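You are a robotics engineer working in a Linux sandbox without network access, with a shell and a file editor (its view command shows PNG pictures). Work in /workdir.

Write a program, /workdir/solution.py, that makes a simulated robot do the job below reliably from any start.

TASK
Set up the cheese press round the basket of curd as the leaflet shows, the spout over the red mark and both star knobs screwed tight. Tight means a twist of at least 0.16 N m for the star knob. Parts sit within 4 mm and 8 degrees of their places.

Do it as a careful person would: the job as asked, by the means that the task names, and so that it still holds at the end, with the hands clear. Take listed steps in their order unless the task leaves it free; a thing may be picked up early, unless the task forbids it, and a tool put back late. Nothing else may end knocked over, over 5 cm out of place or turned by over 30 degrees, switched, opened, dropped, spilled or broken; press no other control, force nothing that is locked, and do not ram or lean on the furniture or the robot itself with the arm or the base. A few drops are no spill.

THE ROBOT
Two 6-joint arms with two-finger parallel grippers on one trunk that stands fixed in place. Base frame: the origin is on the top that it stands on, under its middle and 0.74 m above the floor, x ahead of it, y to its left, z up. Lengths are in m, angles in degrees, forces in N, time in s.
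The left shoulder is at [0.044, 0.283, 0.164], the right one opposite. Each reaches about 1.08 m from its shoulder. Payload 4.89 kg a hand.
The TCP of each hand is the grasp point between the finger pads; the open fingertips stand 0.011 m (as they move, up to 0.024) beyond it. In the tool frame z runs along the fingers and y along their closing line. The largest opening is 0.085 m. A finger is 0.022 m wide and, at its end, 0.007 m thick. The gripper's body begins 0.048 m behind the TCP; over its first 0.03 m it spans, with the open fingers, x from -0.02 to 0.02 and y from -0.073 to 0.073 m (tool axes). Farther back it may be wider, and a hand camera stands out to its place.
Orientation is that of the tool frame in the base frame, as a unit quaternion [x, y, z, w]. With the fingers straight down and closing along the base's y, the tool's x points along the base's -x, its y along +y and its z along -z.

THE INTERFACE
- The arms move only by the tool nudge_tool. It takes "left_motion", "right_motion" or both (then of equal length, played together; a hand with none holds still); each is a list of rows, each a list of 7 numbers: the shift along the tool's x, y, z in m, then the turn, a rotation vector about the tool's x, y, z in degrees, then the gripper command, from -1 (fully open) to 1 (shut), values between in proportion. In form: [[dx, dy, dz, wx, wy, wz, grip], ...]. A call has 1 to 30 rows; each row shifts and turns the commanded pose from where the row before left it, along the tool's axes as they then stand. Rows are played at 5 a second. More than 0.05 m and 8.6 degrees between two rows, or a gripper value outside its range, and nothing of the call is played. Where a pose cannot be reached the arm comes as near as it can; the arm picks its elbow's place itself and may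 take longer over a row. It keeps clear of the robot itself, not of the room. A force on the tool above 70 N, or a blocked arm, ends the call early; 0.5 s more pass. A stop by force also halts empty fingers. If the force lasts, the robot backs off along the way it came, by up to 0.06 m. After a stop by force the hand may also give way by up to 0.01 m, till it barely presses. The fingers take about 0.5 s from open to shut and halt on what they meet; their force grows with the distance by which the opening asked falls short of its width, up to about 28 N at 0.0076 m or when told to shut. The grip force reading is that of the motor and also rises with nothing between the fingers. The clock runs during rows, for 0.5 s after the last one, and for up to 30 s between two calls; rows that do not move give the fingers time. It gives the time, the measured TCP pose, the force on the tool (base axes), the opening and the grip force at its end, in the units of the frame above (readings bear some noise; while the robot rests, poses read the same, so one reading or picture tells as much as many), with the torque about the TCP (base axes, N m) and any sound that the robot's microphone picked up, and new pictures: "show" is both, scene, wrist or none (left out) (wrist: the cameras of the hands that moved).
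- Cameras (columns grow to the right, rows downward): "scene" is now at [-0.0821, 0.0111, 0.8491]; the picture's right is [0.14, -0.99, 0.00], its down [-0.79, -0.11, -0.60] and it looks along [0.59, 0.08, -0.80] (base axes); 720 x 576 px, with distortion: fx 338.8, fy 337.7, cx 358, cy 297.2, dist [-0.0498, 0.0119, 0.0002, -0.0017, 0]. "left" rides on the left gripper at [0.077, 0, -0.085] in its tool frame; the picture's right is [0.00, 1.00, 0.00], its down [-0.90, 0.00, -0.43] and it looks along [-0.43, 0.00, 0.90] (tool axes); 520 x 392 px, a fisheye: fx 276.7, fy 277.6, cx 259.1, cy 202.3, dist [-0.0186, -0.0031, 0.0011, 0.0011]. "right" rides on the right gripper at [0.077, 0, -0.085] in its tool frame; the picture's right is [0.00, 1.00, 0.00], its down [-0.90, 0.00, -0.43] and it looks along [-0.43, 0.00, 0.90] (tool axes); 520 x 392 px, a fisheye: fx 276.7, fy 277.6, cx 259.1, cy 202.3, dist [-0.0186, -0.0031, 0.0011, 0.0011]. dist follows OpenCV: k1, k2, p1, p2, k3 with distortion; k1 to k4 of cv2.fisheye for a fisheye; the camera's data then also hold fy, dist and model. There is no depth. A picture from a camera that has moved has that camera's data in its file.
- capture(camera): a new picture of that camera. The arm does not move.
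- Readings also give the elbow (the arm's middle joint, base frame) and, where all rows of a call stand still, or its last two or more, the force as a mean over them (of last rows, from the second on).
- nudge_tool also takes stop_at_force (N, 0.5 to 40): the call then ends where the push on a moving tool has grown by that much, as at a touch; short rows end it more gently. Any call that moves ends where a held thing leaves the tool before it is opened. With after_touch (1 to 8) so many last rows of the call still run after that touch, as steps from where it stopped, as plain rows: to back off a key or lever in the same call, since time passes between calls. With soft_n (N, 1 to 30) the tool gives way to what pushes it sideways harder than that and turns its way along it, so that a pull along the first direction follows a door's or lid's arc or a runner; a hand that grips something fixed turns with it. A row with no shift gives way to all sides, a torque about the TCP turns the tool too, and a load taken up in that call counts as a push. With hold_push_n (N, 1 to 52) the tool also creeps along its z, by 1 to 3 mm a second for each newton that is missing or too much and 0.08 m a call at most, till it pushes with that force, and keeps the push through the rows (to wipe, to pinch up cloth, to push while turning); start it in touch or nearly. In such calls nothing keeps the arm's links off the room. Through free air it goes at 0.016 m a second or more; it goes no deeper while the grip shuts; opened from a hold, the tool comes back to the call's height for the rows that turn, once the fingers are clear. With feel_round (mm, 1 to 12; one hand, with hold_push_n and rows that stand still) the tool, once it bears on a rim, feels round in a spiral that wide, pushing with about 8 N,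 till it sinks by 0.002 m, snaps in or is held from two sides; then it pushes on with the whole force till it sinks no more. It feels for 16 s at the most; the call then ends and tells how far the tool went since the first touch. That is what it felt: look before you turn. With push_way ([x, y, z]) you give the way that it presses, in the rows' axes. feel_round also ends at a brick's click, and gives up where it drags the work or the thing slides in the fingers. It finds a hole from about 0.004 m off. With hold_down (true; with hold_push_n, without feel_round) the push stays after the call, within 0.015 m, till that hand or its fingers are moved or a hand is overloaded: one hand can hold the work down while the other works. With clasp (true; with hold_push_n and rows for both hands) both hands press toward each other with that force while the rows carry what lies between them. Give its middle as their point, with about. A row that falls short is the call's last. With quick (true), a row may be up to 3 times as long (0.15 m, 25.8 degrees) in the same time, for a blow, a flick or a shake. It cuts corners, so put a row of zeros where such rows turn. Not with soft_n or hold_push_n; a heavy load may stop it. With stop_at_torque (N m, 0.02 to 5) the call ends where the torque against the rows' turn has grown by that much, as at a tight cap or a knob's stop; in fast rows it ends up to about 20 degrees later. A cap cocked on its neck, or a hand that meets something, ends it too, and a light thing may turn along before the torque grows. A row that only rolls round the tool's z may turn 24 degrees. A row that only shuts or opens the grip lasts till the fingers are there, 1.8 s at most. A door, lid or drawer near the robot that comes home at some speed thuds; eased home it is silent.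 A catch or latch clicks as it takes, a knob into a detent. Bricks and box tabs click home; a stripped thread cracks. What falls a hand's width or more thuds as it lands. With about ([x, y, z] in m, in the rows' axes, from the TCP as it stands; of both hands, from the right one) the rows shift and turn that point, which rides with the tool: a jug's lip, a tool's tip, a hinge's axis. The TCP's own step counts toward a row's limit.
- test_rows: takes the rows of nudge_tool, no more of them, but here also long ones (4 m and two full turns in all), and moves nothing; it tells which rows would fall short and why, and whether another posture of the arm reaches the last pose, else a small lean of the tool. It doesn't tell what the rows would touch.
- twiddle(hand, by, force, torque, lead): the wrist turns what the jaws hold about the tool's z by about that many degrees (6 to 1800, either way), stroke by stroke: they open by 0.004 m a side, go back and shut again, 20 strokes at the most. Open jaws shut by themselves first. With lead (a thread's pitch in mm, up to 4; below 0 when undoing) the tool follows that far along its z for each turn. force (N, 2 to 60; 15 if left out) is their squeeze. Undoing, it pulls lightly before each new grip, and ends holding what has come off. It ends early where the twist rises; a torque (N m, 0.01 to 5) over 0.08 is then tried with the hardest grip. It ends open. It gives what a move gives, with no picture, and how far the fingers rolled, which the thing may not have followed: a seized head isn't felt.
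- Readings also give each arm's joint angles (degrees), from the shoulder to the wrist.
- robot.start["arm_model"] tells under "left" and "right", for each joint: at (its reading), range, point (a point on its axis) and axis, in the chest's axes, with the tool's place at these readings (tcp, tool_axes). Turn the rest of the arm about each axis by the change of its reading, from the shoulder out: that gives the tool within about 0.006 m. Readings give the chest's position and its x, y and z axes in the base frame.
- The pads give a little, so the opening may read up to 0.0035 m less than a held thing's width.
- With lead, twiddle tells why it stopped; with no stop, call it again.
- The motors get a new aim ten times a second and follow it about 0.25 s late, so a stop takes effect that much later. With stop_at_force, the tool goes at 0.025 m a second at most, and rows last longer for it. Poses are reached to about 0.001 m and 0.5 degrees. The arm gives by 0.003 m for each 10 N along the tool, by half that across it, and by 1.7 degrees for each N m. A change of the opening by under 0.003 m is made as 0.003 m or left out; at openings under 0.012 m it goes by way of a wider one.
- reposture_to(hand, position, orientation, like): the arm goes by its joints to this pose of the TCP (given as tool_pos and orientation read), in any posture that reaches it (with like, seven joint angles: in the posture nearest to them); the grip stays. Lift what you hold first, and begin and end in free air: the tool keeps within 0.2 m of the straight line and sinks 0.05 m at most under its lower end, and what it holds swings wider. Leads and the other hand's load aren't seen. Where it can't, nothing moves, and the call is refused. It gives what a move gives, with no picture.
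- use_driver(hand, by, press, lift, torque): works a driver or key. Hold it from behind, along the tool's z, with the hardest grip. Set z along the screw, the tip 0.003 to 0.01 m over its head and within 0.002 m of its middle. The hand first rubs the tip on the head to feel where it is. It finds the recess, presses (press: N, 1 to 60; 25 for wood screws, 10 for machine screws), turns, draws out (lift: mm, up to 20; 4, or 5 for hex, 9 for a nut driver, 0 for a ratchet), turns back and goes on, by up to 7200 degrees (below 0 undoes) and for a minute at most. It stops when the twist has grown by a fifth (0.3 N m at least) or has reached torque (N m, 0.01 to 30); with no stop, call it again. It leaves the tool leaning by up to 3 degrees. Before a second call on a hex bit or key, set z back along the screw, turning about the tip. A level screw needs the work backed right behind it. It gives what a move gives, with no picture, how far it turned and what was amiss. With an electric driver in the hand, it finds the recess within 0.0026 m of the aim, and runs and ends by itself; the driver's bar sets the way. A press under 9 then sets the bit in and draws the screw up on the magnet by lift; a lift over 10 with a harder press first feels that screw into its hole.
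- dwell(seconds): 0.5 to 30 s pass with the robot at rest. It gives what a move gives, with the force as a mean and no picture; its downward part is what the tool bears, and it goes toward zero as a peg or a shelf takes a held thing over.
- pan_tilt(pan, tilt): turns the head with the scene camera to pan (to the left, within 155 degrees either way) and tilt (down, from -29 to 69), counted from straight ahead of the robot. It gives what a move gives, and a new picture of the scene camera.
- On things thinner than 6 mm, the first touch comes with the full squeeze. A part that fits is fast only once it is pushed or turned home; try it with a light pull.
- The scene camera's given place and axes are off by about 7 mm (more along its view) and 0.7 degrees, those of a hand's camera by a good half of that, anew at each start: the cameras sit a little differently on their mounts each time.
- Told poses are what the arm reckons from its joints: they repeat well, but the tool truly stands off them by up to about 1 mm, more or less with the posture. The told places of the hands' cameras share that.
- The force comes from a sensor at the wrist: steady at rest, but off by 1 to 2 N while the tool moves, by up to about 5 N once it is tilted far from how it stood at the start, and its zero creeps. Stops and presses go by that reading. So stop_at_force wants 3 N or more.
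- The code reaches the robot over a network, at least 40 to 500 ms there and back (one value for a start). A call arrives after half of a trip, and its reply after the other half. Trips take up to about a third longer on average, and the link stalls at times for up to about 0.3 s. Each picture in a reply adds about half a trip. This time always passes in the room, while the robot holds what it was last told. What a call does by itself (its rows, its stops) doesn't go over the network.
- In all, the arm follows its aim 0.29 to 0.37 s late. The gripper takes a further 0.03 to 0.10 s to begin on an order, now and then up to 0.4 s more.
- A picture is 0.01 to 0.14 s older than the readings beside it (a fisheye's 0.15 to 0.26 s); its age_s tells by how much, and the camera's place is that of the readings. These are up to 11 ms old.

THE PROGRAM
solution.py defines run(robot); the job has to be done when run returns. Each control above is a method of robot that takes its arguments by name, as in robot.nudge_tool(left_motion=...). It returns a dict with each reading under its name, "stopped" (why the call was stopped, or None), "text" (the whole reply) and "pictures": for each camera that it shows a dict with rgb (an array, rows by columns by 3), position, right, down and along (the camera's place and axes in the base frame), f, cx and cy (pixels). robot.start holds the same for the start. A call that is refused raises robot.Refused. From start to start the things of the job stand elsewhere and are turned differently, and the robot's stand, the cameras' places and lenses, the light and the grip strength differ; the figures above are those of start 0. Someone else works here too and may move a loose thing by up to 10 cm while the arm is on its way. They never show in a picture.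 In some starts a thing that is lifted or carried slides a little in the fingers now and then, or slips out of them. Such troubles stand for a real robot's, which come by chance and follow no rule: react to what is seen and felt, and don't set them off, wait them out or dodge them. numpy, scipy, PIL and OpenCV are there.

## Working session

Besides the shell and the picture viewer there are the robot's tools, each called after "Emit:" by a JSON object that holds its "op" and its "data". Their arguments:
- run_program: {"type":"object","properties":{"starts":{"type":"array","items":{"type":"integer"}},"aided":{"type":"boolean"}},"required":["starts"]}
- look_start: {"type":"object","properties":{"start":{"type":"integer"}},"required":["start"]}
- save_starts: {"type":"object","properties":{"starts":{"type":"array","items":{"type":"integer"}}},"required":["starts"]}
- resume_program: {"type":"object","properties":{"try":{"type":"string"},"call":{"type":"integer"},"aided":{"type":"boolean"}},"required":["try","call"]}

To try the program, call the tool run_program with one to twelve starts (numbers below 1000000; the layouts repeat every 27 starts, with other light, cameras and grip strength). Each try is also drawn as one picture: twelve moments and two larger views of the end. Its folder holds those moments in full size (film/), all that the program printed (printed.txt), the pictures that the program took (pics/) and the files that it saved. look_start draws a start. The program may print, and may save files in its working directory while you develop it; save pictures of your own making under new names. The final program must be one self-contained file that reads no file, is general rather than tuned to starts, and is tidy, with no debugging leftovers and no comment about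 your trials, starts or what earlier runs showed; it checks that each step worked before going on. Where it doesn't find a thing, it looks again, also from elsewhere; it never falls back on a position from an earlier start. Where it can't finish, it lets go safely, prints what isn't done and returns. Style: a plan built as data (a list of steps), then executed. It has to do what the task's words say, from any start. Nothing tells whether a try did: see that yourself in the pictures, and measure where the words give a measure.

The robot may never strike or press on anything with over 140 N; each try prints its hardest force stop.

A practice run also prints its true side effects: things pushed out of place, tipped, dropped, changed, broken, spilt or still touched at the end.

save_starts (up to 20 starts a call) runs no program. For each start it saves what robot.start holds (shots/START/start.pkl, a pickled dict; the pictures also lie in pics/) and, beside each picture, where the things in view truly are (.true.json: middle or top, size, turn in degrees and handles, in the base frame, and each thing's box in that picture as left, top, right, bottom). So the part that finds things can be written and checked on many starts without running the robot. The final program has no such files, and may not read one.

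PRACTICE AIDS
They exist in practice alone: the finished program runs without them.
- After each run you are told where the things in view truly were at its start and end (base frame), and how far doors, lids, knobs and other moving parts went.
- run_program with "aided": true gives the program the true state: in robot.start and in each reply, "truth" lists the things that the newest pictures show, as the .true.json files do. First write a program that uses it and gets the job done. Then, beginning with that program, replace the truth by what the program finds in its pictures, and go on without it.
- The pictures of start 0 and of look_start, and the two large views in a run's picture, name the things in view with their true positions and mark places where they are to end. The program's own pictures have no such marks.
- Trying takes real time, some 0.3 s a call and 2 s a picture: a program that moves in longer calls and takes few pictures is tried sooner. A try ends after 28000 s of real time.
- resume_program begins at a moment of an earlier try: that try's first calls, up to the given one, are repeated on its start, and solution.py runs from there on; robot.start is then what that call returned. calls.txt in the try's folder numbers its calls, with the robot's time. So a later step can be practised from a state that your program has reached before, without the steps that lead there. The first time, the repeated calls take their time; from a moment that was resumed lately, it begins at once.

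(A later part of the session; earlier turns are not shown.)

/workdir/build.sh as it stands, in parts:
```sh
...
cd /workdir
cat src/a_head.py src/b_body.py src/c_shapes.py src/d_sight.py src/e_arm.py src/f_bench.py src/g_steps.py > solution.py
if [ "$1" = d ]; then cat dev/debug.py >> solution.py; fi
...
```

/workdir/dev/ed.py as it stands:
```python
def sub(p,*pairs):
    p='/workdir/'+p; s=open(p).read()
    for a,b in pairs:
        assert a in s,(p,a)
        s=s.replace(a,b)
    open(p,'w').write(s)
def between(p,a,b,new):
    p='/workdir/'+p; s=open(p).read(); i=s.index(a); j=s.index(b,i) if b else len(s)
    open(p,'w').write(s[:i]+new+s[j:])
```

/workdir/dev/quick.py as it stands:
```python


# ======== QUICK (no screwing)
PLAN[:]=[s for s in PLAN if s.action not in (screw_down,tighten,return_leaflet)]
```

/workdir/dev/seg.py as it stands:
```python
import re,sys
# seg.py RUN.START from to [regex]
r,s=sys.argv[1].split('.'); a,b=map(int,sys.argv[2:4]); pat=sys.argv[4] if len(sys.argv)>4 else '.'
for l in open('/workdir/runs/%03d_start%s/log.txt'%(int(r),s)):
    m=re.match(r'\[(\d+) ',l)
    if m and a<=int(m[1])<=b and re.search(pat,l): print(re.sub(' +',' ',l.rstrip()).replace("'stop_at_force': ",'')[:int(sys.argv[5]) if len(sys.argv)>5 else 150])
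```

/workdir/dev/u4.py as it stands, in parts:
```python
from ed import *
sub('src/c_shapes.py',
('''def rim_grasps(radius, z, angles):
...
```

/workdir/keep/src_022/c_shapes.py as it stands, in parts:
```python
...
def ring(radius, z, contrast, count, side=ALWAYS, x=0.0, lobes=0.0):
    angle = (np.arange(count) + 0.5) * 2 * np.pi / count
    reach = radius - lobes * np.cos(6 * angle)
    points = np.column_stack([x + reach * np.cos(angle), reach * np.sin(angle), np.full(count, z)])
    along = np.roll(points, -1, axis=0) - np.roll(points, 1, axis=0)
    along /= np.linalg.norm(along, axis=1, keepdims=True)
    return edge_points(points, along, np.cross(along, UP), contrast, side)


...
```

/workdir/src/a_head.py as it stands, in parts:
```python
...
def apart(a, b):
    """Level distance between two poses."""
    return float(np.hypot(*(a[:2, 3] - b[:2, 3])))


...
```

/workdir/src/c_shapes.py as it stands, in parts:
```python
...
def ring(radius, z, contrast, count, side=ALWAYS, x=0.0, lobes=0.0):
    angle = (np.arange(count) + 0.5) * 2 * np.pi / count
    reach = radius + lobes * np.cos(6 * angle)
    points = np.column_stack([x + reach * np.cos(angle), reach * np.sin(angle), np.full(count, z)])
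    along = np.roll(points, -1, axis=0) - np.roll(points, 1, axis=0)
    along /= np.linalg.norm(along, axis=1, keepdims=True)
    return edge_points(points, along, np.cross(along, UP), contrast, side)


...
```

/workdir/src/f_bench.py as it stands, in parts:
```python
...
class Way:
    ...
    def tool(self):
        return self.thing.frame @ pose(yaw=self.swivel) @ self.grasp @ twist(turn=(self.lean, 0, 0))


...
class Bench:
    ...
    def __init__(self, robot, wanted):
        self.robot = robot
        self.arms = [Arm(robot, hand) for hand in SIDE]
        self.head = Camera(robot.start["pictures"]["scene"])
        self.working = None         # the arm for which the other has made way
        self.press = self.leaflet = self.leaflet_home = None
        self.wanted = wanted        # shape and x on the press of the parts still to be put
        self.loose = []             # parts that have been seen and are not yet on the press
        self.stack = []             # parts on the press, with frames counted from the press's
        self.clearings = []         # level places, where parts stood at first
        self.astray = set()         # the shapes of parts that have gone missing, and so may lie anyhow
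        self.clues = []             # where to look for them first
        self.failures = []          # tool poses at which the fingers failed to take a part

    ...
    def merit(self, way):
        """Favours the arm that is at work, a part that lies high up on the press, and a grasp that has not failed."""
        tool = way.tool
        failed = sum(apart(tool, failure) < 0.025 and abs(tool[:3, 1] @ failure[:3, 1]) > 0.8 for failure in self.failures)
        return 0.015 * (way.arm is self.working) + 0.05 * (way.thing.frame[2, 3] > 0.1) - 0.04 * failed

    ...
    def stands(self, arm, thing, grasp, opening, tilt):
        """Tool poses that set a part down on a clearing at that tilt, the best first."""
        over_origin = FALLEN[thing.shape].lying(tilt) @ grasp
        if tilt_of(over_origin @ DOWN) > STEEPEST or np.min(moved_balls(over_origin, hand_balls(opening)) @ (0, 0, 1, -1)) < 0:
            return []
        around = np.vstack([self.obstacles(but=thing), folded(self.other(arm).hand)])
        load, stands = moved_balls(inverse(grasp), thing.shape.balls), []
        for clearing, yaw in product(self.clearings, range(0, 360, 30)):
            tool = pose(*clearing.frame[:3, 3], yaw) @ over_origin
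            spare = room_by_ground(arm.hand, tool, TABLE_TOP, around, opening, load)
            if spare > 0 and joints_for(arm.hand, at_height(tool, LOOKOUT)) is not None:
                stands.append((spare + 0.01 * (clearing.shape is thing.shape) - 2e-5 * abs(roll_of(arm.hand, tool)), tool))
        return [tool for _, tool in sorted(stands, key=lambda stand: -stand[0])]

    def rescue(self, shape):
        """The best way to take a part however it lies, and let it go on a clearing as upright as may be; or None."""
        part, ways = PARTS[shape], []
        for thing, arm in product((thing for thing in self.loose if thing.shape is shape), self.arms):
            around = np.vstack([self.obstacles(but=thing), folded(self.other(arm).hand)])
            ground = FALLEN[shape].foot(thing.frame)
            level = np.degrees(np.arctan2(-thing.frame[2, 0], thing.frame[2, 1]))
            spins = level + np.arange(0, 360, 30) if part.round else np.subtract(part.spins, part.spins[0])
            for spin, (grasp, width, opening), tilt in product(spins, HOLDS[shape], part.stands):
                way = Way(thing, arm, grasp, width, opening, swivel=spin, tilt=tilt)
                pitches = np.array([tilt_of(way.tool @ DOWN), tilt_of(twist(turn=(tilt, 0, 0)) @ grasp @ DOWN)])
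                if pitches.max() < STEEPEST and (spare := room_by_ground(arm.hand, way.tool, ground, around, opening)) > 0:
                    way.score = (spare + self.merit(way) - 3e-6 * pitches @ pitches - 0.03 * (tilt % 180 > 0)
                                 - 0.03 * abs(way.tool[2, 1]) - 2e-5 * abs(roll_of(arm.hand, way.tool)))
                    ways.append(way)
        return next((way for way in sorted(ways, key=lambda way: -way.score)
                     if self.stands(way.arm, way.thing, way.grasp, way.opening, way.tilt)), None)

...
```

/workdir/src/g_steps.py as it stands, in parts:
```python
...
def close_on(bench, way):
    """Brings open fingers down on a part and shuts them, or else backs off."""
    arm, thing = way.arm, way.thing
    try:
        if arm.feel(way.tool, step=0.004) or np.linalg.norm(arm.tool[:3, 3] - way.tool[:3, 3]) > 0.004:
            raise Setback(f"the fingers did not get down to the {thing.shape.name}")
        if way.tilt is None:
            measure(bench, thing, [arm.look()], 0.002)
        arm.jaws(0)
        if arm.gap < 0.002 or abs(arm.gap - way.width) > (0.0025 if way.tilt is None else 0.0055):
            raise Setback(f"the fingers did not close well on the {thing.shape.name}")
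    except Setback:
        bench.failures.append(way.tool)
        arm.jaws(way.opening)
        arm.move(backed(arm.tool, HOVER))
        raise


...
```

```bash
cd /workdir/dev; python3 - <<'E'
from ed import *
sub('src/f_bench.py',('0.03 * (tilt % 180 > 0)','0.055 * (tilt % 180 > 0)'),
('''        failed = sum(apart(tool, failure) < 0.025 and abs(tool[:3, 1] @ failure[:3, 1]) > 0.8 for failure in self.failures)
''','''        failed = sum(arm is way.arm and apart(tool, failure) < 0.025 and abs(tool[:3, 1] @ failure[:3, 1]) > 0.8
                     for arm, failure in self.failures)
'''),('0.04 * failed','0.045 * failed'),('# tool poses at which the fingers failed to take a part','# the arms and tool poses with which taking a part has failed'),
('@ (0, 0, 1, -1)) < 0:','@ (0, 0, 1, -1)) < -0.002:'))
sub('src/g_steps.py',('        bench.failures.append(way.tool)\n',''),('''    except Setback:
        if thing in bench.loose:
''','''    except Setback:
        bench.failures.append((arm, way.tool))
        if thing in bench.loose:
'''))
E
cat quick.py drop.py > qd.py; cd ..; ./build.sh d dev/qd.py; sed -i 's/^def print(\*a,\*\*k):.*/def print(*a,**k): _log("!!",*a)/; s/^    print(.real/    _print(open("log.txt").read().split("!!")[-1][:60].strip()); print("real/; s/real %.0f cpu %.0f.%/real %.0f cpu %.0f"%/' dev/debug.py; tail -3 dev/debug.py; ./build.sh d dev/qd.py
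```

```text
1838 solution.py
    try: _run(_R(robot))
    except Exception: _tb.print_exc(file=__import__('sys').stdout)
    _print(open("log.txt").read().split("!!")[-1][:60].strip()); print("real %.0f cpu %.0f"%(_tm.time()-t0,_tm.process_time()))
1838 solution.py
```

Emit:
{"op": "run_program", "data": {"starts": [55,56,57,58,59,60], "aided": true}}

```text
start 55: the program ran to its end; ended at 1262 s after 557 calls; force stops 0; side effects: press disc was dropped, not set down; press basket was dropped, not set down; press pan was dropped, not set down; picture: runs/025_start55/film.png
truly, at the start (base frame, m): cheese press base middle [0.415, -0.006, 0.096], turned 36.0 degrees; whey pan middle [0.206, -0.283, 0.027], turned 124.0 degrees; curd basket middle [0.108, -0.168, 0.061], turned 34.0 degrees; pressing disc middle [0.642, 0.119, 0.039], turned 41.0 degrees; pressing block middle [0.576, 0.194, 0.041], turned 41.0 degrees; cross bar middle [0.684, 0.268, 0.034], turned 131.0 degrees; thrust collar middle [0.236, -0.142, 0.025], turned 34.0 degrees; thrust collar middle [0.196, -0.084, 0.025], turned 34.0 degrees; star knob middle [0.497, 0.238, 0.028], turned 41.0 degrees; star knob middle [0.55, 0.284, 0.028], turned 41.0 degrees; cheese press right board middle [0.627, 0.219, 0.012], turned 41.0 degrees; cheese press leaflet middle [0.213, 0.244, 0.133], turned 46.0 degrees
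truly, at the end (base frame, m): cheese press base middle [0.415, -0.006, 0.096], turned 36.0 degrees; whey pan middle [0.424, -0.019, 0.038], turned 36.0 degrees; curd basket middle [0.415, -0.006, 0.076], turned 28.0 degrees; pressing disc middle [0.414, -0.005, 0.104], turned 16.0 degrees; pressing block middle [0.415, -0.005, 0.118], turned 80.0 degrees; cross bar middle [0.415, -0.006, 0.153], turned -144.0 degrees; thrust collar middle [0.236, -0.142, 0.025], turned 34.0 degrees; thrust collar middle [0.196, -0.084, 0.025], turned 34.0 degrees; star knob middle [0.497, 0.238, 0.028], turned 41.0 degrees; star knob middle [0.55, 0.284, 0.028], turned 41.0 degrees; cheese press leaflet middle [0.213, 0.244, 0.133], turned 46.0 degrees
Not done: cross bar over both rods; first thrust collar ont

start 56: the program ran to its end; ended at 1118 s after 508 calls; force stops 0; side effects: none; picture: runs/025_start56/film.png
truly, at the start (base frame, m): cheese press base middle [0.379, 0.037, 0.096], turned 50.0 degrees; whey pan middle [0.202, -0.234, 0.027], turned 143.0 degrees; curd basket middle [0.073, -0.156, 0.061], turned 53.0 degrees; pressing disc middle [0.582, 0.154, 0.039], turned 42.0 degrees; pressing block middle [0.515, 0.228, 0.041], turned 42.0 degrees; cross bar middle [0.622, 0.304, 0.034], turned 132.0 degrees; thrust collar middle [0.185, -0.09, 0.025], turned 53.0 degrees; thrust collar middle [0.129, -0.048, 0.025], turned 53.0 degrees; star knob middle [0.436, 0.271, 0.028], turned 42.0 degrees; star knob middle [0.488, 0.318, 0.028], turned 42.0 degrees; cheese press leaflet middle [0.155, 0.244, 0.133], turned 49.0 degrees; cheese press right board middle [0.566, 0.254, 0.012], turned 42.0 degrees
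truly, at the end (base frame, m): cheese press base middle [0.379, 0.037, 0.096], turned 50.0 degrees; whey pan middle [0.392, 0.027, 0.038], turned 50.0 degrees; curd basket middle [0.381, 0.037, 0.076], turned 47.0 degrees; pressing disc middle [0.383, 0.037, 0.104], turned 29.0 degrees; pressing block middle [0.383, 0.037, 0.118], turned 60.0 degrees; cross bar middle [0.38, 0.037, 0.153], turned -130.0 degrees; thrust collar middle [0.319, -0.036, 0.172], turned 26.0 degrees; thrust collar middle [0.44, 0.109, 0.172], turned -19.0 degrees; star knob middle [0.438, 0.27, 0.028], turned 135.0 degrees; star knob middle [0.486, 0.318, 0.028], turned 42.0 degrees
Not done: first star knob onto its rod; second star knob on

start 57: the program ran to its end; ended at 776 s after 406 calls; force stops 0; side effects: none; picture: runs/025_start57/film.png
truly, at the start (base frame, m): cheese press base middle [0.342, 0.04, 0.096], turned 45.0 degrees; whey pan middle [0.191, -0.253, 0.027], turned 130.0 degrees; curd basket middle [0.084, -0.148, 0.061], turned 40.0 degrees; pressing disc middle [0.581, 0.149, 0.039], turned 50.0 degrees; pressing block middle [0.505, 0.214, 0.041], turned 50.0 degrees; cross bar middle [0.601, 0.303, 0.034], turned 140.0 degrees; thrust collar middle [0.208, -0.109, 0.025], turned 40.0 degrees; thrust collar middle [0.163, -0.056, 0.025], turned 40.0 degrees; star knob middle [0.421, 0.246, 0.028], turned 50.0 degrees; star knob middle [0.467, 0.299, 0.028], turned 50.0 degrees; cheese press leaflet middle [0.172, 0.257, 0.133], turned 48.0 degrees; cheese press right board middle [0.553, 0.246, 0.012], turned 50.0 degrees
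truly, at the end (base frame, m): cheese press base middle [0.342, 0.04, 0.096], turned 45.0 degrees; whey pan middle [0.353, 0.029, 0.038], turned 46.0 degrees; curd basket middle [0.343, 0.041, 0.076], turned 62.0 degrees; pressing disc middle [0.343, 0.041, 0.104], turned 31.0 degrees; pressing block middle [0.344, 0.04, 0.118], turned 41.0 degrees; cross bar middle [0.342, 0.04, 0.153], turned -135.0 degrees; thrust collar middle [0.276, -0.028, 0.172], turned 55.0 degrees; thrust collar middle [0.409, 0.108, 0.172], turned 150.0 degrees; star knob middle [0.421, 0.244, 0.028], turned 49.0 degrees; star knob middle [0.467, 0.3, 0.028], turned 49.0 degrees; cheese press leaflet middle [0.172, 0.257, 0.133], turned 48.0 degrees
Not done: first star knob onto its rod; second star knob on

start 58: the program ran to its end; ended at 1148 s after 562 calls; force stops 0; side effects: press bar was dropped, not set down; press basket was dropped, not set down; press disc was dropped, not set down; picture: runs/025_start58/film.png
truly, at the start (base frame, m): cheese press base middle [0.423, -0.005, 0.096], turned 47.0 degrees; whey pan middle [0.208, -0.28, 0.027], turned 129.0 degrees; curd basket middle [0.102, -0.173, 0.061], turned 39.0 degrees; pressing disc middle [0.639, 0.135, 0.039], turned 47.0 degrees; pressing block middle [0.566, 0.203, 0.041], turned 47.0 degrees; cross bar middle [0.665, 0.288, 0.034], turned 137.0 degrees; thrust collar middle [0.227, -0.136, 0.025], turned 39.0 degrees; thrust collar middle [0.183, -0.082, 0.025], turned 39.0 degrees; star knob middle [0.483, 0.239, 0.028], turned 47.0 degrees; star knob middle [0.531, 0.29, 0.028], turned 47.0 degrees; cheese press right board middle [0.614, 0.233, 0.012], turned 47.0 degrees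; cheese press leaflet middle [0.19, 0.213, 0.133], turned 48.0 degrees
truly, at the end (base frame, m): cheese press base middle [0.423, -0.005, 0.096], turned 47.0 degrees; whey pan middle [0.435, -0.016, 0.038], turned 47.0 degrees; curd basket middle [0.424, -0.005, 0.076], turned 20.0 degrees; pressing disc middle [0.425, -0.005, 0.104], turned -39.0 degrees; pressing block middle [0.425, -0.004, 0.118], turned -119.0 degrees; cross bar middle [0.424, -0.005, 0.153], turned -133.0 degrees; thrust collar middle [0.487, 0.064, 0.172], turned 46.0 degrees; thrust collar middle [0.359, -0.075, 0.172], turned 26.0 degrees; star knob middle [0.483, 0.238, 0.028], turned 47.0 degrees; star knob middle [0.569, 0.194, 0.028], turned 42.0 degrees; cheese press leaflet middle [0.19, 0.213, 0.133], turned 48.0 degrees
Not done: first star knob onto its rod; second star knob on

start 59: the program ran to its end; ended at 577 s after 268 calls; force stops 0; side effects: none; picture: runs/025_start59/film.png
truly, at the start (base frame, m): cheese press base middle [0.392, 0.026, 0.096], turned 57.0 degrees; whey pan middle [0.214, -0.289, 0.027], turned 127.0 degrees; curd basket middle [0.111, -0.179, 0.061], turned 37.0 degrees; pressing disc middle [0.653, 0.112, 0.039], turned 50.0 degrees; pressing block middle [0.576, 0.176, 0.041], turned 50.0 degrees; cross bar middle [0.67, 0.266, 0.034], turned 140.0 degrees; thrust collar middle [0.237, -0.146, 0.025], turned 37.0 degrees; thrust collar middle [0.195, -0.091, 0.025], turned 37.0 degrees; star knob middle [0.491, 0.207, 0.028], turned 50.0 degrees; star knob middle [0.536, 0.261, 0.028], turned 50.0 degrees; cheese press right board middle [0.623, 0.209, 0.012], turned 50.0 degrees; cheese press leaflet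 middle [0.205, 0.231, 0.133], turned 47.0 degrees
truly, at the end (base frame, m): cheese press base middle [0.392, 0.026, 0.096], turned 57.0 degrees; whey pan middle [0.405, 0.017, 0.038], turned 57.0 degrees; curd basket middle [0.393, 0.025, 0.076], turned 44.0 degrees; pressing disc middle [0.394, 0.026, 0.104], turned 43.0 degrees; pressing block middle [0.394, 0.026, 0.118], turned 45.0 degrees; cross bar middle [0.392, 0.026, 0.153], turned -123.0 degrees; thrust collar middle [0.279, -0.063, 0.009], turned -162.0 degrees; thrust collar middle [0.341, -0.054, 0.172], turned 5.0 degrees; star knob middle [0.491, 0.207, 0.028], turned 50.0 degrees; star knob middle [0.536, 0.261, 0.028], turned 50.0 degrees
Not done: second thrust collar onto its rod; first star kno

start 60: the program ran to its end; ended at 1018 s after 533 calls; force stops 0; side effects: press basket was dropped, not set down; press bar was dropped, not set down; press pan was dropped, not set down; picture: runs/025_start60/film.png
truly, at the start (base frame, m): cheese press base middle [0.379, 0.035, 0.096], turned 40.0 degrees; whey pan middle [0.228, -0.254, 0.027], turned 137.0 degrees; curd basket middle [0.107, -0.164, 0.061], turned 47.0 degrees; pressing disc middle [0.606, 0.117, 0.039], turned 45.0 degrees; pressing block middle [0.535, 0.187, 0.041], turned 45.0 degrees; cross bar middle [0.638, 0.269, 0.034], turned 135.0 degrees; thrust collar middle [0.225, -0.11, 0.025], turned 47.0 degrees; thrust collar middle [0.174, -0.062, 0.025], turned 47.0 degrees; star knob middle [0.454, 0.226, 0.028], turned 45.0 degrees; star knob middle [0.503, 0.275, 0.028], turned 45.0 degrees; cheese press right board middle [0.585, 0.216, 0.012], turned 45.0 degrees; cheese press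 leaflet middle [0.214, 0.234, 0.133], turned 46.0 degrees
truly, at the end (base frame, m): cheese press base middle [0.379, 0.035, 0.096], turned 40.0 degrees; whey pan middle [0.389, 0.023, 0.038], turned 39.0 degrees; curd basket middle [0.379, 0.036, 0.076], turned 96.0 degrees; pressing disc middle [0.38, 0.036, 0.104], turned 83.0 degrees; pressing block middle [0.381, 0.036, 0.118], turned 79.0 degrees; cross bar middle [0.38, 0.035, 0.153], turned 39.0 degrees; thrust collar middle [0.306, -0.025, 0.172], turned -2.0 degrees; thrust collar middle [0.453, 0.096, 0.172], turned 53.0 degrees; star knob middle [0.455, 0.227, 0.028], turned 45.0 degrees; star knob middle [0.507, 0.282, 0.033], turned -42.0 degrees; cheese press leaflet middle [0.214, 0.234, 0.133], turned 46.0 degrees
Not done: first star knob onto its rod; second star knob on
```

```bash
cd /workdir/runs; for s in 55 56 57 58 59 60; do echo "== $s"; grep '!!' 025_start$s/log.txt | sed -E 's/\[([0-9]+) [0-9]+\] !! /\1 /; s/ (onto|into|over) [^:]*:/:/; s/(first|second) //; s/(thrust|star|pressing|curd|whey|cross|the) //g' | cut -c1-70 | awk '{k=$0; sub(/^[0-9]+ /,"",k); if(k==p){printf ",%s",$1} else {printf " | %s",$0}; p=k} END{print ""}'; done; cat > ../dev/why.sh <<'E'
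#!/bin/bash
for d in /workdir/runs/$(printf %03d $1)_start${2:-*}; do echo -n "== ${d##*start}"; grep '!!' $d/log.txt | sed -E 's/\[([0-9]+) [0-9]+\] !! /\1 /; s/ (onto|into|over) [^:]*:/:/; s/(first|second) //; s/(thrust|star|pressing|curd|whey|cross|the) //g; s/held thing.*//' | cut -c1-60 | awk '{k=$0; sub(/^[0-9]+ /,"",k); if(k==p){printf ",%s",$1} else {printf " | %s",$0}; p=k} END{print ""}'; done
E
chmod +x ../dev/why.sh
```

```text
== 55
 | 34 pan: FORCED DROP | 74 basket: FORCED DROP | 110 disc: right arm did not arrive (stopped in row 6 (right hand): hel | 128 disc: FORCED DROP | 167 block: FORCED DROP | 235 block: block cannot be reached | 283 block: fingers did not close well on block | 351 bar: press is not to be seen | 456 bar: left hand does not see press clearly,466,476,486,496,506,516,526,536,546,556 | 557 Not done: bar over both rods; collar onto its rod; second collar o | 557 real 1749 cpu 157
== 56
 | 34 pan: FORCED DROP | 66 basket: basket is not where it was | 84 basket: FORCED DROP | 164 bar: FORCED DROP | 228 collar: FORCED DROP | 308 knob: fingers did not close well on knob,323,338,353,368,417,432,447,462,477,492,507 | 508 Not done: knob onto its rod; second knob onto its rod | 508 real 1537 cpu 95
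== 57
 | 56 basket: FORCED DROP | 115 block: FORCED DROP | 179 collar: FORCED DROP | 238 knob: fingers did not close well on knob,253,268,284,299,314,329,344,359,375,390,405 | 406 Not done: knob onto its rod; second knob onto its rod | 406 real 1106 cpu 72
== 58
 | 62 basket: FORCED DROP | 101 disc: FORCED DROP | 153 block: right arm did not arrive (stopped in row 6 (right hand): he | 189 block: FORCED DROP | 228 bar: FORCED DROP | 280 collar: right arm did not arrive (stopped in row 6 (right hand): h | 320 collar: FORCED DROP | 382 knob: fingers did not close well on knob,397,412,427,442,457,485,500,515,530,546,561 | 562 Not done: knob onto its rod; second knob onto its rod | 562 real 1604 cpu 107
== 59
 | 57 basket: FORCED DROP | 136 bar: FORCED DROP | 177 collar: FORCED DROP,223 | 227 collar: collar cannot be reached,231,235,239,243,247,251,255,259,263,267 | 268 Not done: collar onto its rod; first knob onto its rod; second kno | 268 real 875 cpu 74
== 60
 | 34 pan: FORCED DROP | 49 pan: right arm did not arrive (stopped in row 6 (right hand): held  | 86 basket: basket is not where it was | 116 basket: FORCED DROP | 136 basket: basket is not to be seen in fingers | 195 block: FORCED DROP | 234 bar: FORCED DROP | 278 collar: FORCED DROP,321 | 349 knob: knob is not where it was | 364 knob: fingers did not close well on knob,380,395,424,439,454,469,484,499,516,532 | 533 Not done: knob onto its rod; second knob onto its rod | 533 real 1418 cpu 98
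```

```bash
cd /workdir/dev; python3 seg.py 25.57 230 238 "knob|gap" 130 | tail -9; echo; python3 seg.py 25.55 167 352 "> |!!|T pressing b|fallen|parked|TOUCH" 135 | awk '!/ T pr/ || !s[$5 $6 $7]++' | head -60
```

```text
[232 443] fit star knob 2 (0.4663,0.2980,0.0157,y19.4,t0.0) d [-0. -0.2 -0.3] q1.00 s1.00
[232 443] fit star knob 2 (0.4664,0.2985,0.0146,y19.4,t0.0) d [ 0.1 0.5 -1.1] q1.00 s1.00
[232 443] fit star knob 2 (0.4663,0.2981,0.0154,y19.4,t0.0) d [ 0. 0.1 -0.3] q1.00 s1.00
[234 447] r nudge 9 {4.0} [0.4658, 0.2981, 0.0443] F [0.1, 0.3, 0.3] Mz 0.01 gap 0.0553
[235 448] fit star knob 1 (0.4662,0.2978,0.0154,y19.4,t0.0) d [-0.1 -0.3 -0.3] q0.75 s1.00
[236 450] r nudge 1 [0.4658, 0.2981, 0.0448] F [-0.1, 0.0, 0.6] Mz 0.0 gap 0.0396
[237 451] r nudge 1 [0.4658, 0.2981, 0.0448] F [-0.2, 0.3, 0.3] Mz 0.0 gap 0.0553
[238 452] > set_down right star knob (0.4662,0.2978,0.0457,y-100.6,t0.0) lean 0 spin 90 tilt None w 0.0344 score 0.055
[238 452] !! first star knob onto its rod: the fingers did not close well on the star knob

[167 322] !! pressing block over the disc's peg: FORCED DROP
[169 324] T pressing block [0.58, 0.239, 0.036] -8.0 90 [0.009, 0.063]
[171 329] fallen pressing block ['(0.5762,0.2137,0.0362,y172.8,t90.0)T90 q0.75 s0.95']
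[171 329] note_fallen + ['pressing block(0.5762,0.2137,0.0362,y172.8,t90.0)T90'] - []
[171 329] > take right pressing block (0.5794,0.2385,0.0492,y-97.2,t0.0) lean 0.0 spin 0.0 tilt 90 w 0.04 score -0.035
[180 347] > set_down right pressing block (0.5794,0.2385,0.0481,y-98.5,t0.0) lean 0.0 spin 0.0 tilt 90 w 0.04 score -0.035
[182 354] r nudge 25 {4.0} [0.5762, 0.1937, 0.048] F [0.1, -0.3, 0.4] Mz 0.02 gap 0.0397 TOUCH
[186 360] T pressing block [0.578, 0.189, 0.036] -60.0 90 [0.014, 0.058]
[188 364] fallen pressing block ['(0.5569,0.1760,0.0351,y119.5,t90.0)T90 q0.95 s1.00']
[188 364] note_fallen + ['pressing block(0.5569,0.1760,0.0351,y119.5,t90.0)T90'] - []
[188 364] > take right pressing block (0.5786,0.1883,0.0481,y-150.5,t0.0) lean 0.0 spin 0.0 tilt 90 w 0.04 score -0.020
[197 384] > set_down right pressing block (0.5791,0.1882,0.0477,y-150.2,t0.0) lean 0.0 spin 0.0 tilt 90 w 0.04 score -0.020
[199 390] r nudge 25 {4.0} [0.5763, 0.1931, 0.0476] F [0.1, -0.6, 1.3] Mz 0.02 gap 0.0391 TOUCH
[203 395] T pressing block [0.571, 0.201, 0.036] -60.0 90 [0.008, 0.064]
[205 400] fallen pressing block ['(0.5930,0.2132,0.0355,y-60.7,t90.0)T90 q0.96 s1.00']
[205 400] note_fallen + ['pressing block(0.5930,0.2132,0.0355,y-60.7,t90.0)T90'] - []
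[205 400] > take right pressing block (0.5712,0.2009,0.0485,y-150.7,t0.0) lean 0.0 spin 0.0 tilt 90 w 0.04 score -0.020
[214 420] > set_down right pressing block (0.5716,0.2009,0.0480,y-150.4,t0.0) lean 0.0 spin 0.0 tilt 90 w 0.04 score -0.020
[216 425] r nudge 25 {4.0} [0.5766, 0.1936, 0.0489] F [0.8, 0.3, 0.0] Mz 0.01 gap 0.0397 TOUCH
[220 430] T pressing block [0.572, 0.2, 0.036] -60.0 90 [0.008, 0.064]
[222 434] fallen pressing block ['(0.5500,0.1878,0.0354,y119.7,t90.0)T90 q0.89 s1.00']
[222 434] note_fallen + ['pressing block(0.5500,0.1878,0.0354,y119.7,t90.0)T90'] - []
[222 434] > take right pressing block (0.5717,0.2002,0.0484,y-150.3,t0.0) lean 0.0 spin 0.0 tilt 90 w 0.04 score -0.020
[231 455] > set_down right pressing block (0.5724,0.2001,0.0478,y-150.4,t0.0) lean 0.0 spin 0.0 tilt 90 w 0.04 score -0.020
[233 460] r nudge 25 {4.0} [0.5774, 0.1938, 0.0471] F [0.3, 0.8, -0.5] Mz 0.01 gap 0.0397 TOUCH
[235 463] !! pressing block over the disc's peg: the pressing block cannot be reached
[237 466] T pressing block [0.582, 0.184, 0.036] -60.0 90 [0.01, 0.062]
[239 470] fallen pressing block ['(0.5600,0.1717,0.0350,y119.4,t90.0)T90 q0.89 s1.00']
[239 470] note_fallen + ['pressing block(0.5600,0.1717,0.0350,y119.4,t90.0)T90'] - []
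[239 470] > take right pressing block (0.5818,0.1840,0.0480,y-150.6,t0.0) lean 0.0 spin 0.0 tilt 90 w 0.04 score -0.020
[248 490] > set_down right pressing block (0.5825,0.1839,0.0481,y-150.0,t0.0) lean 0.0 spin 0.0 tilt 90 w 0.04 score -0.020
[250 496] r nudge 24 {4.0} [0.5765, 0.1942, 0.0485] F [0.1, 1.2, 0.1] Mz 0.01 gap 0.0391 TOUCH
[254 501] T pressing block [0.58, 0.188, 0.036] 120.0 90 [0.015, 0.057]
[256 506] fallen pressing block ['(0.5582,0.1747,0.0350,y119.9,t90.0)T90 q0.93 s1.00']
[256 506] note_fallen + ['pressing block(0.5582,0.1747,0.0350,y119.9,t90.0)T90'] - []
[256 506] > take right pressing block (0.5799,0.1871,0.0480,y-150.1,t0.0) lean 0.0 spin 0.0 tilt 90 w 0.04 score -0.020
[265 526] > set_down right pressing block (0.5806,0.1876,0.0478,y-150.0,t0.0) lean 0.0 spin 0.0 tilt 90 w 0.04 score -0.020
[267 531] r nudge 25 {4.0} [0.5768, 0.1931, 0.0484] F [0.9, 0.8, 0.2] Mz 0.01 gap 0.0397 TOUCH
[271 537] T pressing block [0.577, 0.192, 0.036] 120.0 90 [0.014, 0.058]
[273 541] fallen pressing block ['(0.5989,0.2035,0.0342,y-60.8,t90.0)T90 q0.93 s1.00']
[273 541] note_fallen + ['pressing block(0.5989,0.2035,0.0342,y-60.8,t90.0)T90'] - []
[273 541] > take right pressing block (0.5771,0.1913,0.0472,y-150.8,t0.0) lean 0.0 spin 0.0 tilt 90 w 0.04 score -0.020
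[278 553] T pressing block [0.581, 0.11, 0.036] 61.0 90 [0.01, 0.062]
[283 561] > set_down right pressing block (0.5771,0.1912,0.0479,y-150.8,t0.0) lean 0.0 spin 0.0 tilt 90 w 0.04 score -0.020
[283 561] !! pressing block over the disc's peg: the fingers did not close well on the pressing block
[287 568] fallen pressing block ['(0.5584,0.1210,0.0357,y61.1,t90.0)T90 q0.85 s1.00']
[287 568] note_fallen + ['pressing block(0.5584,0.1210,0.0357,y61.1,t90.0)T90'] - []
[287 568] > take right pressing block (0.5883,0.1044,0.0449,y151.1,t45.0) lean 0.0 spin 0.0 tilt 0 w 0.04 score 0.022
[297 593] > set_down right pressing block (0.5892,0.1052,0.0446,y151.1,t45.0) lean 0.0 spin 0.0 tilt 0 w 0.04 score 0.022
[299 603] r nudge 25 {4.0} [0.5812, 0.1863, 0.0505] F [-1.7, -1.2, -1.3] Mz -0.2 gap 0.0387 TOUCH
[303 610] T pressing block [0.576, 0.195, 0.041] 137.0 180 [0.016, 0.066]
[305 614] fallen pressing block ['(0.5764,0.1942,0.0149,y0.8,t0.0)T0 q0.92 s1.00']
[305 614] note_fallen + ['pressing block(0.5764,0.1942,0.0149,y0.8,t0.0)T0'] - []
[305 614] > take right pressing block (0.5764,0.1942,0.0689,y-89.2,t0.0) lean 0 spin 270 tilt None w 0.0396 score 0.054
[315 633] > insert right pressing block (0.5764,0.1932,0.0699,y-87.0,t0.0) lean 0 spin 270 tilt None w 0.0396 score 0.054
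[317 640] T pressing block [0.417, -0.006, 0.26] -10.0 180 [0.235, 0.285]
[320 648] T pressing block [0.416, -0.004, 0.161] 80.0 180 [0.136, 0.186]
[321 649] settle [ 0.2 -0.1 4.3] -> [-0.7 -0.3 0. ] [-0.14 0.07 0.1 ]
[322 650] settle [-0.7 -0.3 0. ] -> [ 0.1 -0.1 -0.2] [-0.14 0.07 0.1 ]
[323 655] r nudge 23 {4.0} [0.4163, -0.005, 0.1466] F [0.2, 0.0, 0.5] Mz 0.02 gap 0.0387 TOUCH
```

```bash
cd /workdir/dev; python3 - <<'E'
from ed import *
sub('src/c_shapes.py',('radius + lobes * np.cos','radius - lobes * np.cos'))
E
python3 seg.py 25.55 338 372 "> |!!|fit press |find|fallen|parked|TOUCH|T cheese press base" 150 | head -24;  python3 seg.py 25.55 440 456 "> |!!|fit press |find|parked" 190; echo; python3 seg.py 25.59 223 227 "T thrust|fallen" 150; echo; python3 seg.py 25.56 56 72 "basket" 140;  echo; python3 seg.py 25.60 125 136 "basket|gap" 120
```

```text
[338 682] fit press 1 (0.4147,-0.0067,0.0000,y35.6,t0.0) d [-0.4 -0.7 0. ] q0.89 s0.74
[341 688] fit press 2 (0.4147,-0.0065,0.0000,y35.7,t0.0) d [-0. 0.1 0. ] q0.88 s0.51
[342 689] settle [-0.1 -0.1 4.2] -> [-0.1 -0.3 -0.3] [ 0.36 -0. -0.24]
[343 691] r nudge 30 {4.0} [0.4156, -0.007, 0.2095] F [1.6, 0.6, -2.0] Mz -0.01 gap 0.0403 TOUCH
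[344 693] r nudge 25 {8} [0.4157, -0.0068, 0.2084] F [1.3, 1.5, -2.9] Mz 0.02 gap 0.04 TOUCH
[347 696] fit press 1 (0.4147,-0.0065,0.0000,y35.7,t0.0) d [0. 0. 0.] q0.00 s0.00
[347 696] find press []
[347 696] fit press 1 (0.3406,0.0738,0.0000,y40.4,t0.0) d [-2.3 -2.4 0. ] q0.08 s0.60
[348 697] > set_down right cross bar (0.6844,0.2673,0.0489,y131.0,t7.0) lean -7 spin 180 tilt None w 0.04 score 0.047
[349 699] r nudge 30 {4.0} [0.4149, -0.0069, 0.211] F [4.6, 1.5, -3.6] Mz -0.06 gap 0.04 TOUCH
[351 702] !! cross bar over both rods: the press is not to be seen
[355 708] fallen cross bar ['(0.4475,-0.0530,0.0153,y35.7,t0.0)T0 q0.68 s0.83']
[355 708] note_fallen + [] - []
[359 720] fallen cross bar ['(0.5817,0.1385,0.0029,y134.7,t0.0)T0 q0.66 s1.00']
[359 720] note_fallen + [] - []
[363 734] fallen cross bar ['(0.0990,-0.0292,0.0091,y45.0,t18.4)T18 q0.59 s0.87']
[363 734] note_fallen + [] - []
[367 749] fallen cross bar ['(0.5823,0.1385,0.0043,y134.6,t0.0)T0 q0.70 s1.00']
[367 749] note_fallen + [] - []
[371 764] fallen cross bar ['(-0.0047,-0.1053,0.0229,y44.9,t90.0)T90 q0.73 s0.95']
[371 764] note_fallen + [] - []
[446 1036] parked right (0.3023,-0.0990,0.6002,y-146.5,t0.1) [33.5 -2.7 52.5 49.8 90. 0.1]
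[456 1055] find press []
[456 1055] fit press 5 (0.4150,-0.0069,0.0000,y35.8,t0.0) d [0.1 1. 0. ] q0.52 s0.94 ('mount', array([ 3.5, -3.2, 3.1]), array([-0.4 , 0.23, 0.43]))
[456 1055] !! cross bar over both rods: the left hand does not see the press clearly

[225 433] T thrust collar [0.279, -0.063, 0.009] -162.0 0 [0.0, 0.018]
[227 437] fallen thrust collar ['(0.2795,-0.0631,0.0018,y0.0,t0.0)T0 q1.00 s0.83']
[227 437] note_fallen + ['thrust collar(0.2795,-0.0631,0.0018,y0.0,t0.0)T0'] - []

[61 146] > carry_out curd basket onto the pan
[61 146] > take right curd basket (0.0350,-0.1347,0.1039,y-119.4,t0.0) lean 0 spin 300 tilt None w 0.0052 score 0.055
[64 154] fit curd basket 1 (0.0726,-0.1558,0.0159,y0.8,t0.0) d [-0.4 0.3 -0. ] q1.00 s1.00
[66 157] T curd basket [0.122, -0.207, 0.061] 53.0 0 [0.016, 0.106]
[66 157] fit curd basket 2 (0.0726,-0.1558,0.0160,y1.3,t0.0) d [ 0. 0. -0.] q0.54 s0.94
[66 157] fit curd basket 2 (0.0726,-0.1557,0.0001,y0.3,t0.0) d [-5.1 -3.1 0.1] q0.23 s0.96
[66 157] fit curd basket 2 (0.0726,-0.1558,0.0159,y1.1,t0.0) d [-0. 0. -0.] q0.54 s0.94
[66 157] fit curd basket 2 (0.0726,-0.1558,0.0158,y1.5,t0.0) d [ 0. 0. -0.1] q0.54 s0.94
[66 157] fit curd basket 2 (0.0726,-0.1558,0.0159,y1.7,t0.0) d [ 0. 0. -0.] q0.54 s0.94
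[66 157] > set_down right curd basket (0.0346,-0.1346,0.1039,y-119.2,t0.0) lean 0 spin 300 tilt None w 0.0052 score 0.055
[66 157] !! curd basket onto the pan: the curd basket is not where it was
[70 165] fallen curd basket ['(0.1219,-0.2070,0.0159,y89.8,t0.0)T0 q0.92 s1.00']
[70 165] note_fallen + ['curd basket(0.1219,-0.2070,0.0159,y89.8,t0.0)T0'] - []
[70 165] > take right curd basket (0.0843,-0.1851,0.1039,y-120.2,t0.0) lean 0 spin 30 tilt None w 0.0052 score 0.055

[125 257] fit curd basket 2 (0.1386,-0.1502,0.0165,y87.2,t0.0) d [ 0. -0. 0.5] q0.95 s0.94
[125 257] fit curd basket 2 (0.1386,-0.1503,0.0001,y87.8,t0.0) d [-3.2 -5.4 0.1] q0.43 s0.95
[125 257] fit curd basket 2 (0.1386,-0.1502,0.0167,y88.2,t0.0) d [0.1 0.1 0.3] q0.95 s0.94
[125 257] fit curd basket 2 (0.1385,-0.1503,0.0168,y87.7,t0.0) d [-0. -0.1 0.3] q0.96 s0.94
[125 257] fit curd basket 2 (0.1386,-0.1502,0.0167,y87.0,t0.0) d [-0. -0. 0.2] q0.96 s0.94
[127 261] r nudge 9 {4.0} [0.1582, -0.1894, 0.1047] F [0.6, -0.2, 0.9] Mz 0.02 gap 0.0281
[128 262] fit curd basket 1 (0.1384,-0.1501,0.0167,y85.9,t0.0) d [-0.2 0.2 0.2] q0.81 s0.82
[129 263] r nudge 1 [0.1581, -0.1894, 0.1049] F [0.4, -0.4, 1.7] Mz 0.04 gap 0.0053
[130 265] > insert right curd basket (0.1574,-0.1892,0.1045,y-154.1,t0.0) lean 0 spin 60 tilt None w 0.0052 score 0.055
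[132 270] T curd basket [0.375, 0.029, 0.255] -13.0 7 [0.202, 0.307]
[132 270] fit curd basket 1 (0.3809,0.0351,0.2361,y9.8,t0.2) d [1. 0.8 1.6] q0.23 s0.65
[132 270] fit curd basket 1 (0.3808,0.0351,0.2318,y9.9,t0.2) d [0.9 0.8 1.3] q0.26 s0.67
[132 270] fit curd basket 1 (0.3802,0.0350,0.2279,y10.3,t0.2) d [0.3 0.7 1.4] q0.26 s0.67
[132 270] fit curd basket 1 (0.3806,0.0351,0.2240,y10.1,t0.2) d [0.6 0.8 1.5] q0.26 s0.71
[132 270] fit curd basket 1 (0.3820,0.0361,0.2281,y9.5,t3.2) d [ 1.2 0.9 -3.7] q0.17 s0.67
[132 270] > set_down right curd basket (0.1574,-0.1892,0.1045,y-154.1,t0.0) lean 0 spin 60 tilt None w 0.0052 score 0.05
[134 277] r nudge 24 {4.0} [0.1452, -0.1853, 0.1346] F [0.9, -0.6, -2.9] Mz 0.01 gap 0.0053 TOUCH
[135 278] r nudge 1 [0.1452, -0.1853, 0.1346] F [0.4, -0.7, 0.0] Mz 0.01 gap 0.0281
[136 279] !! curd basket onto the pan: the curd basket is not to be seen in the fingers
```

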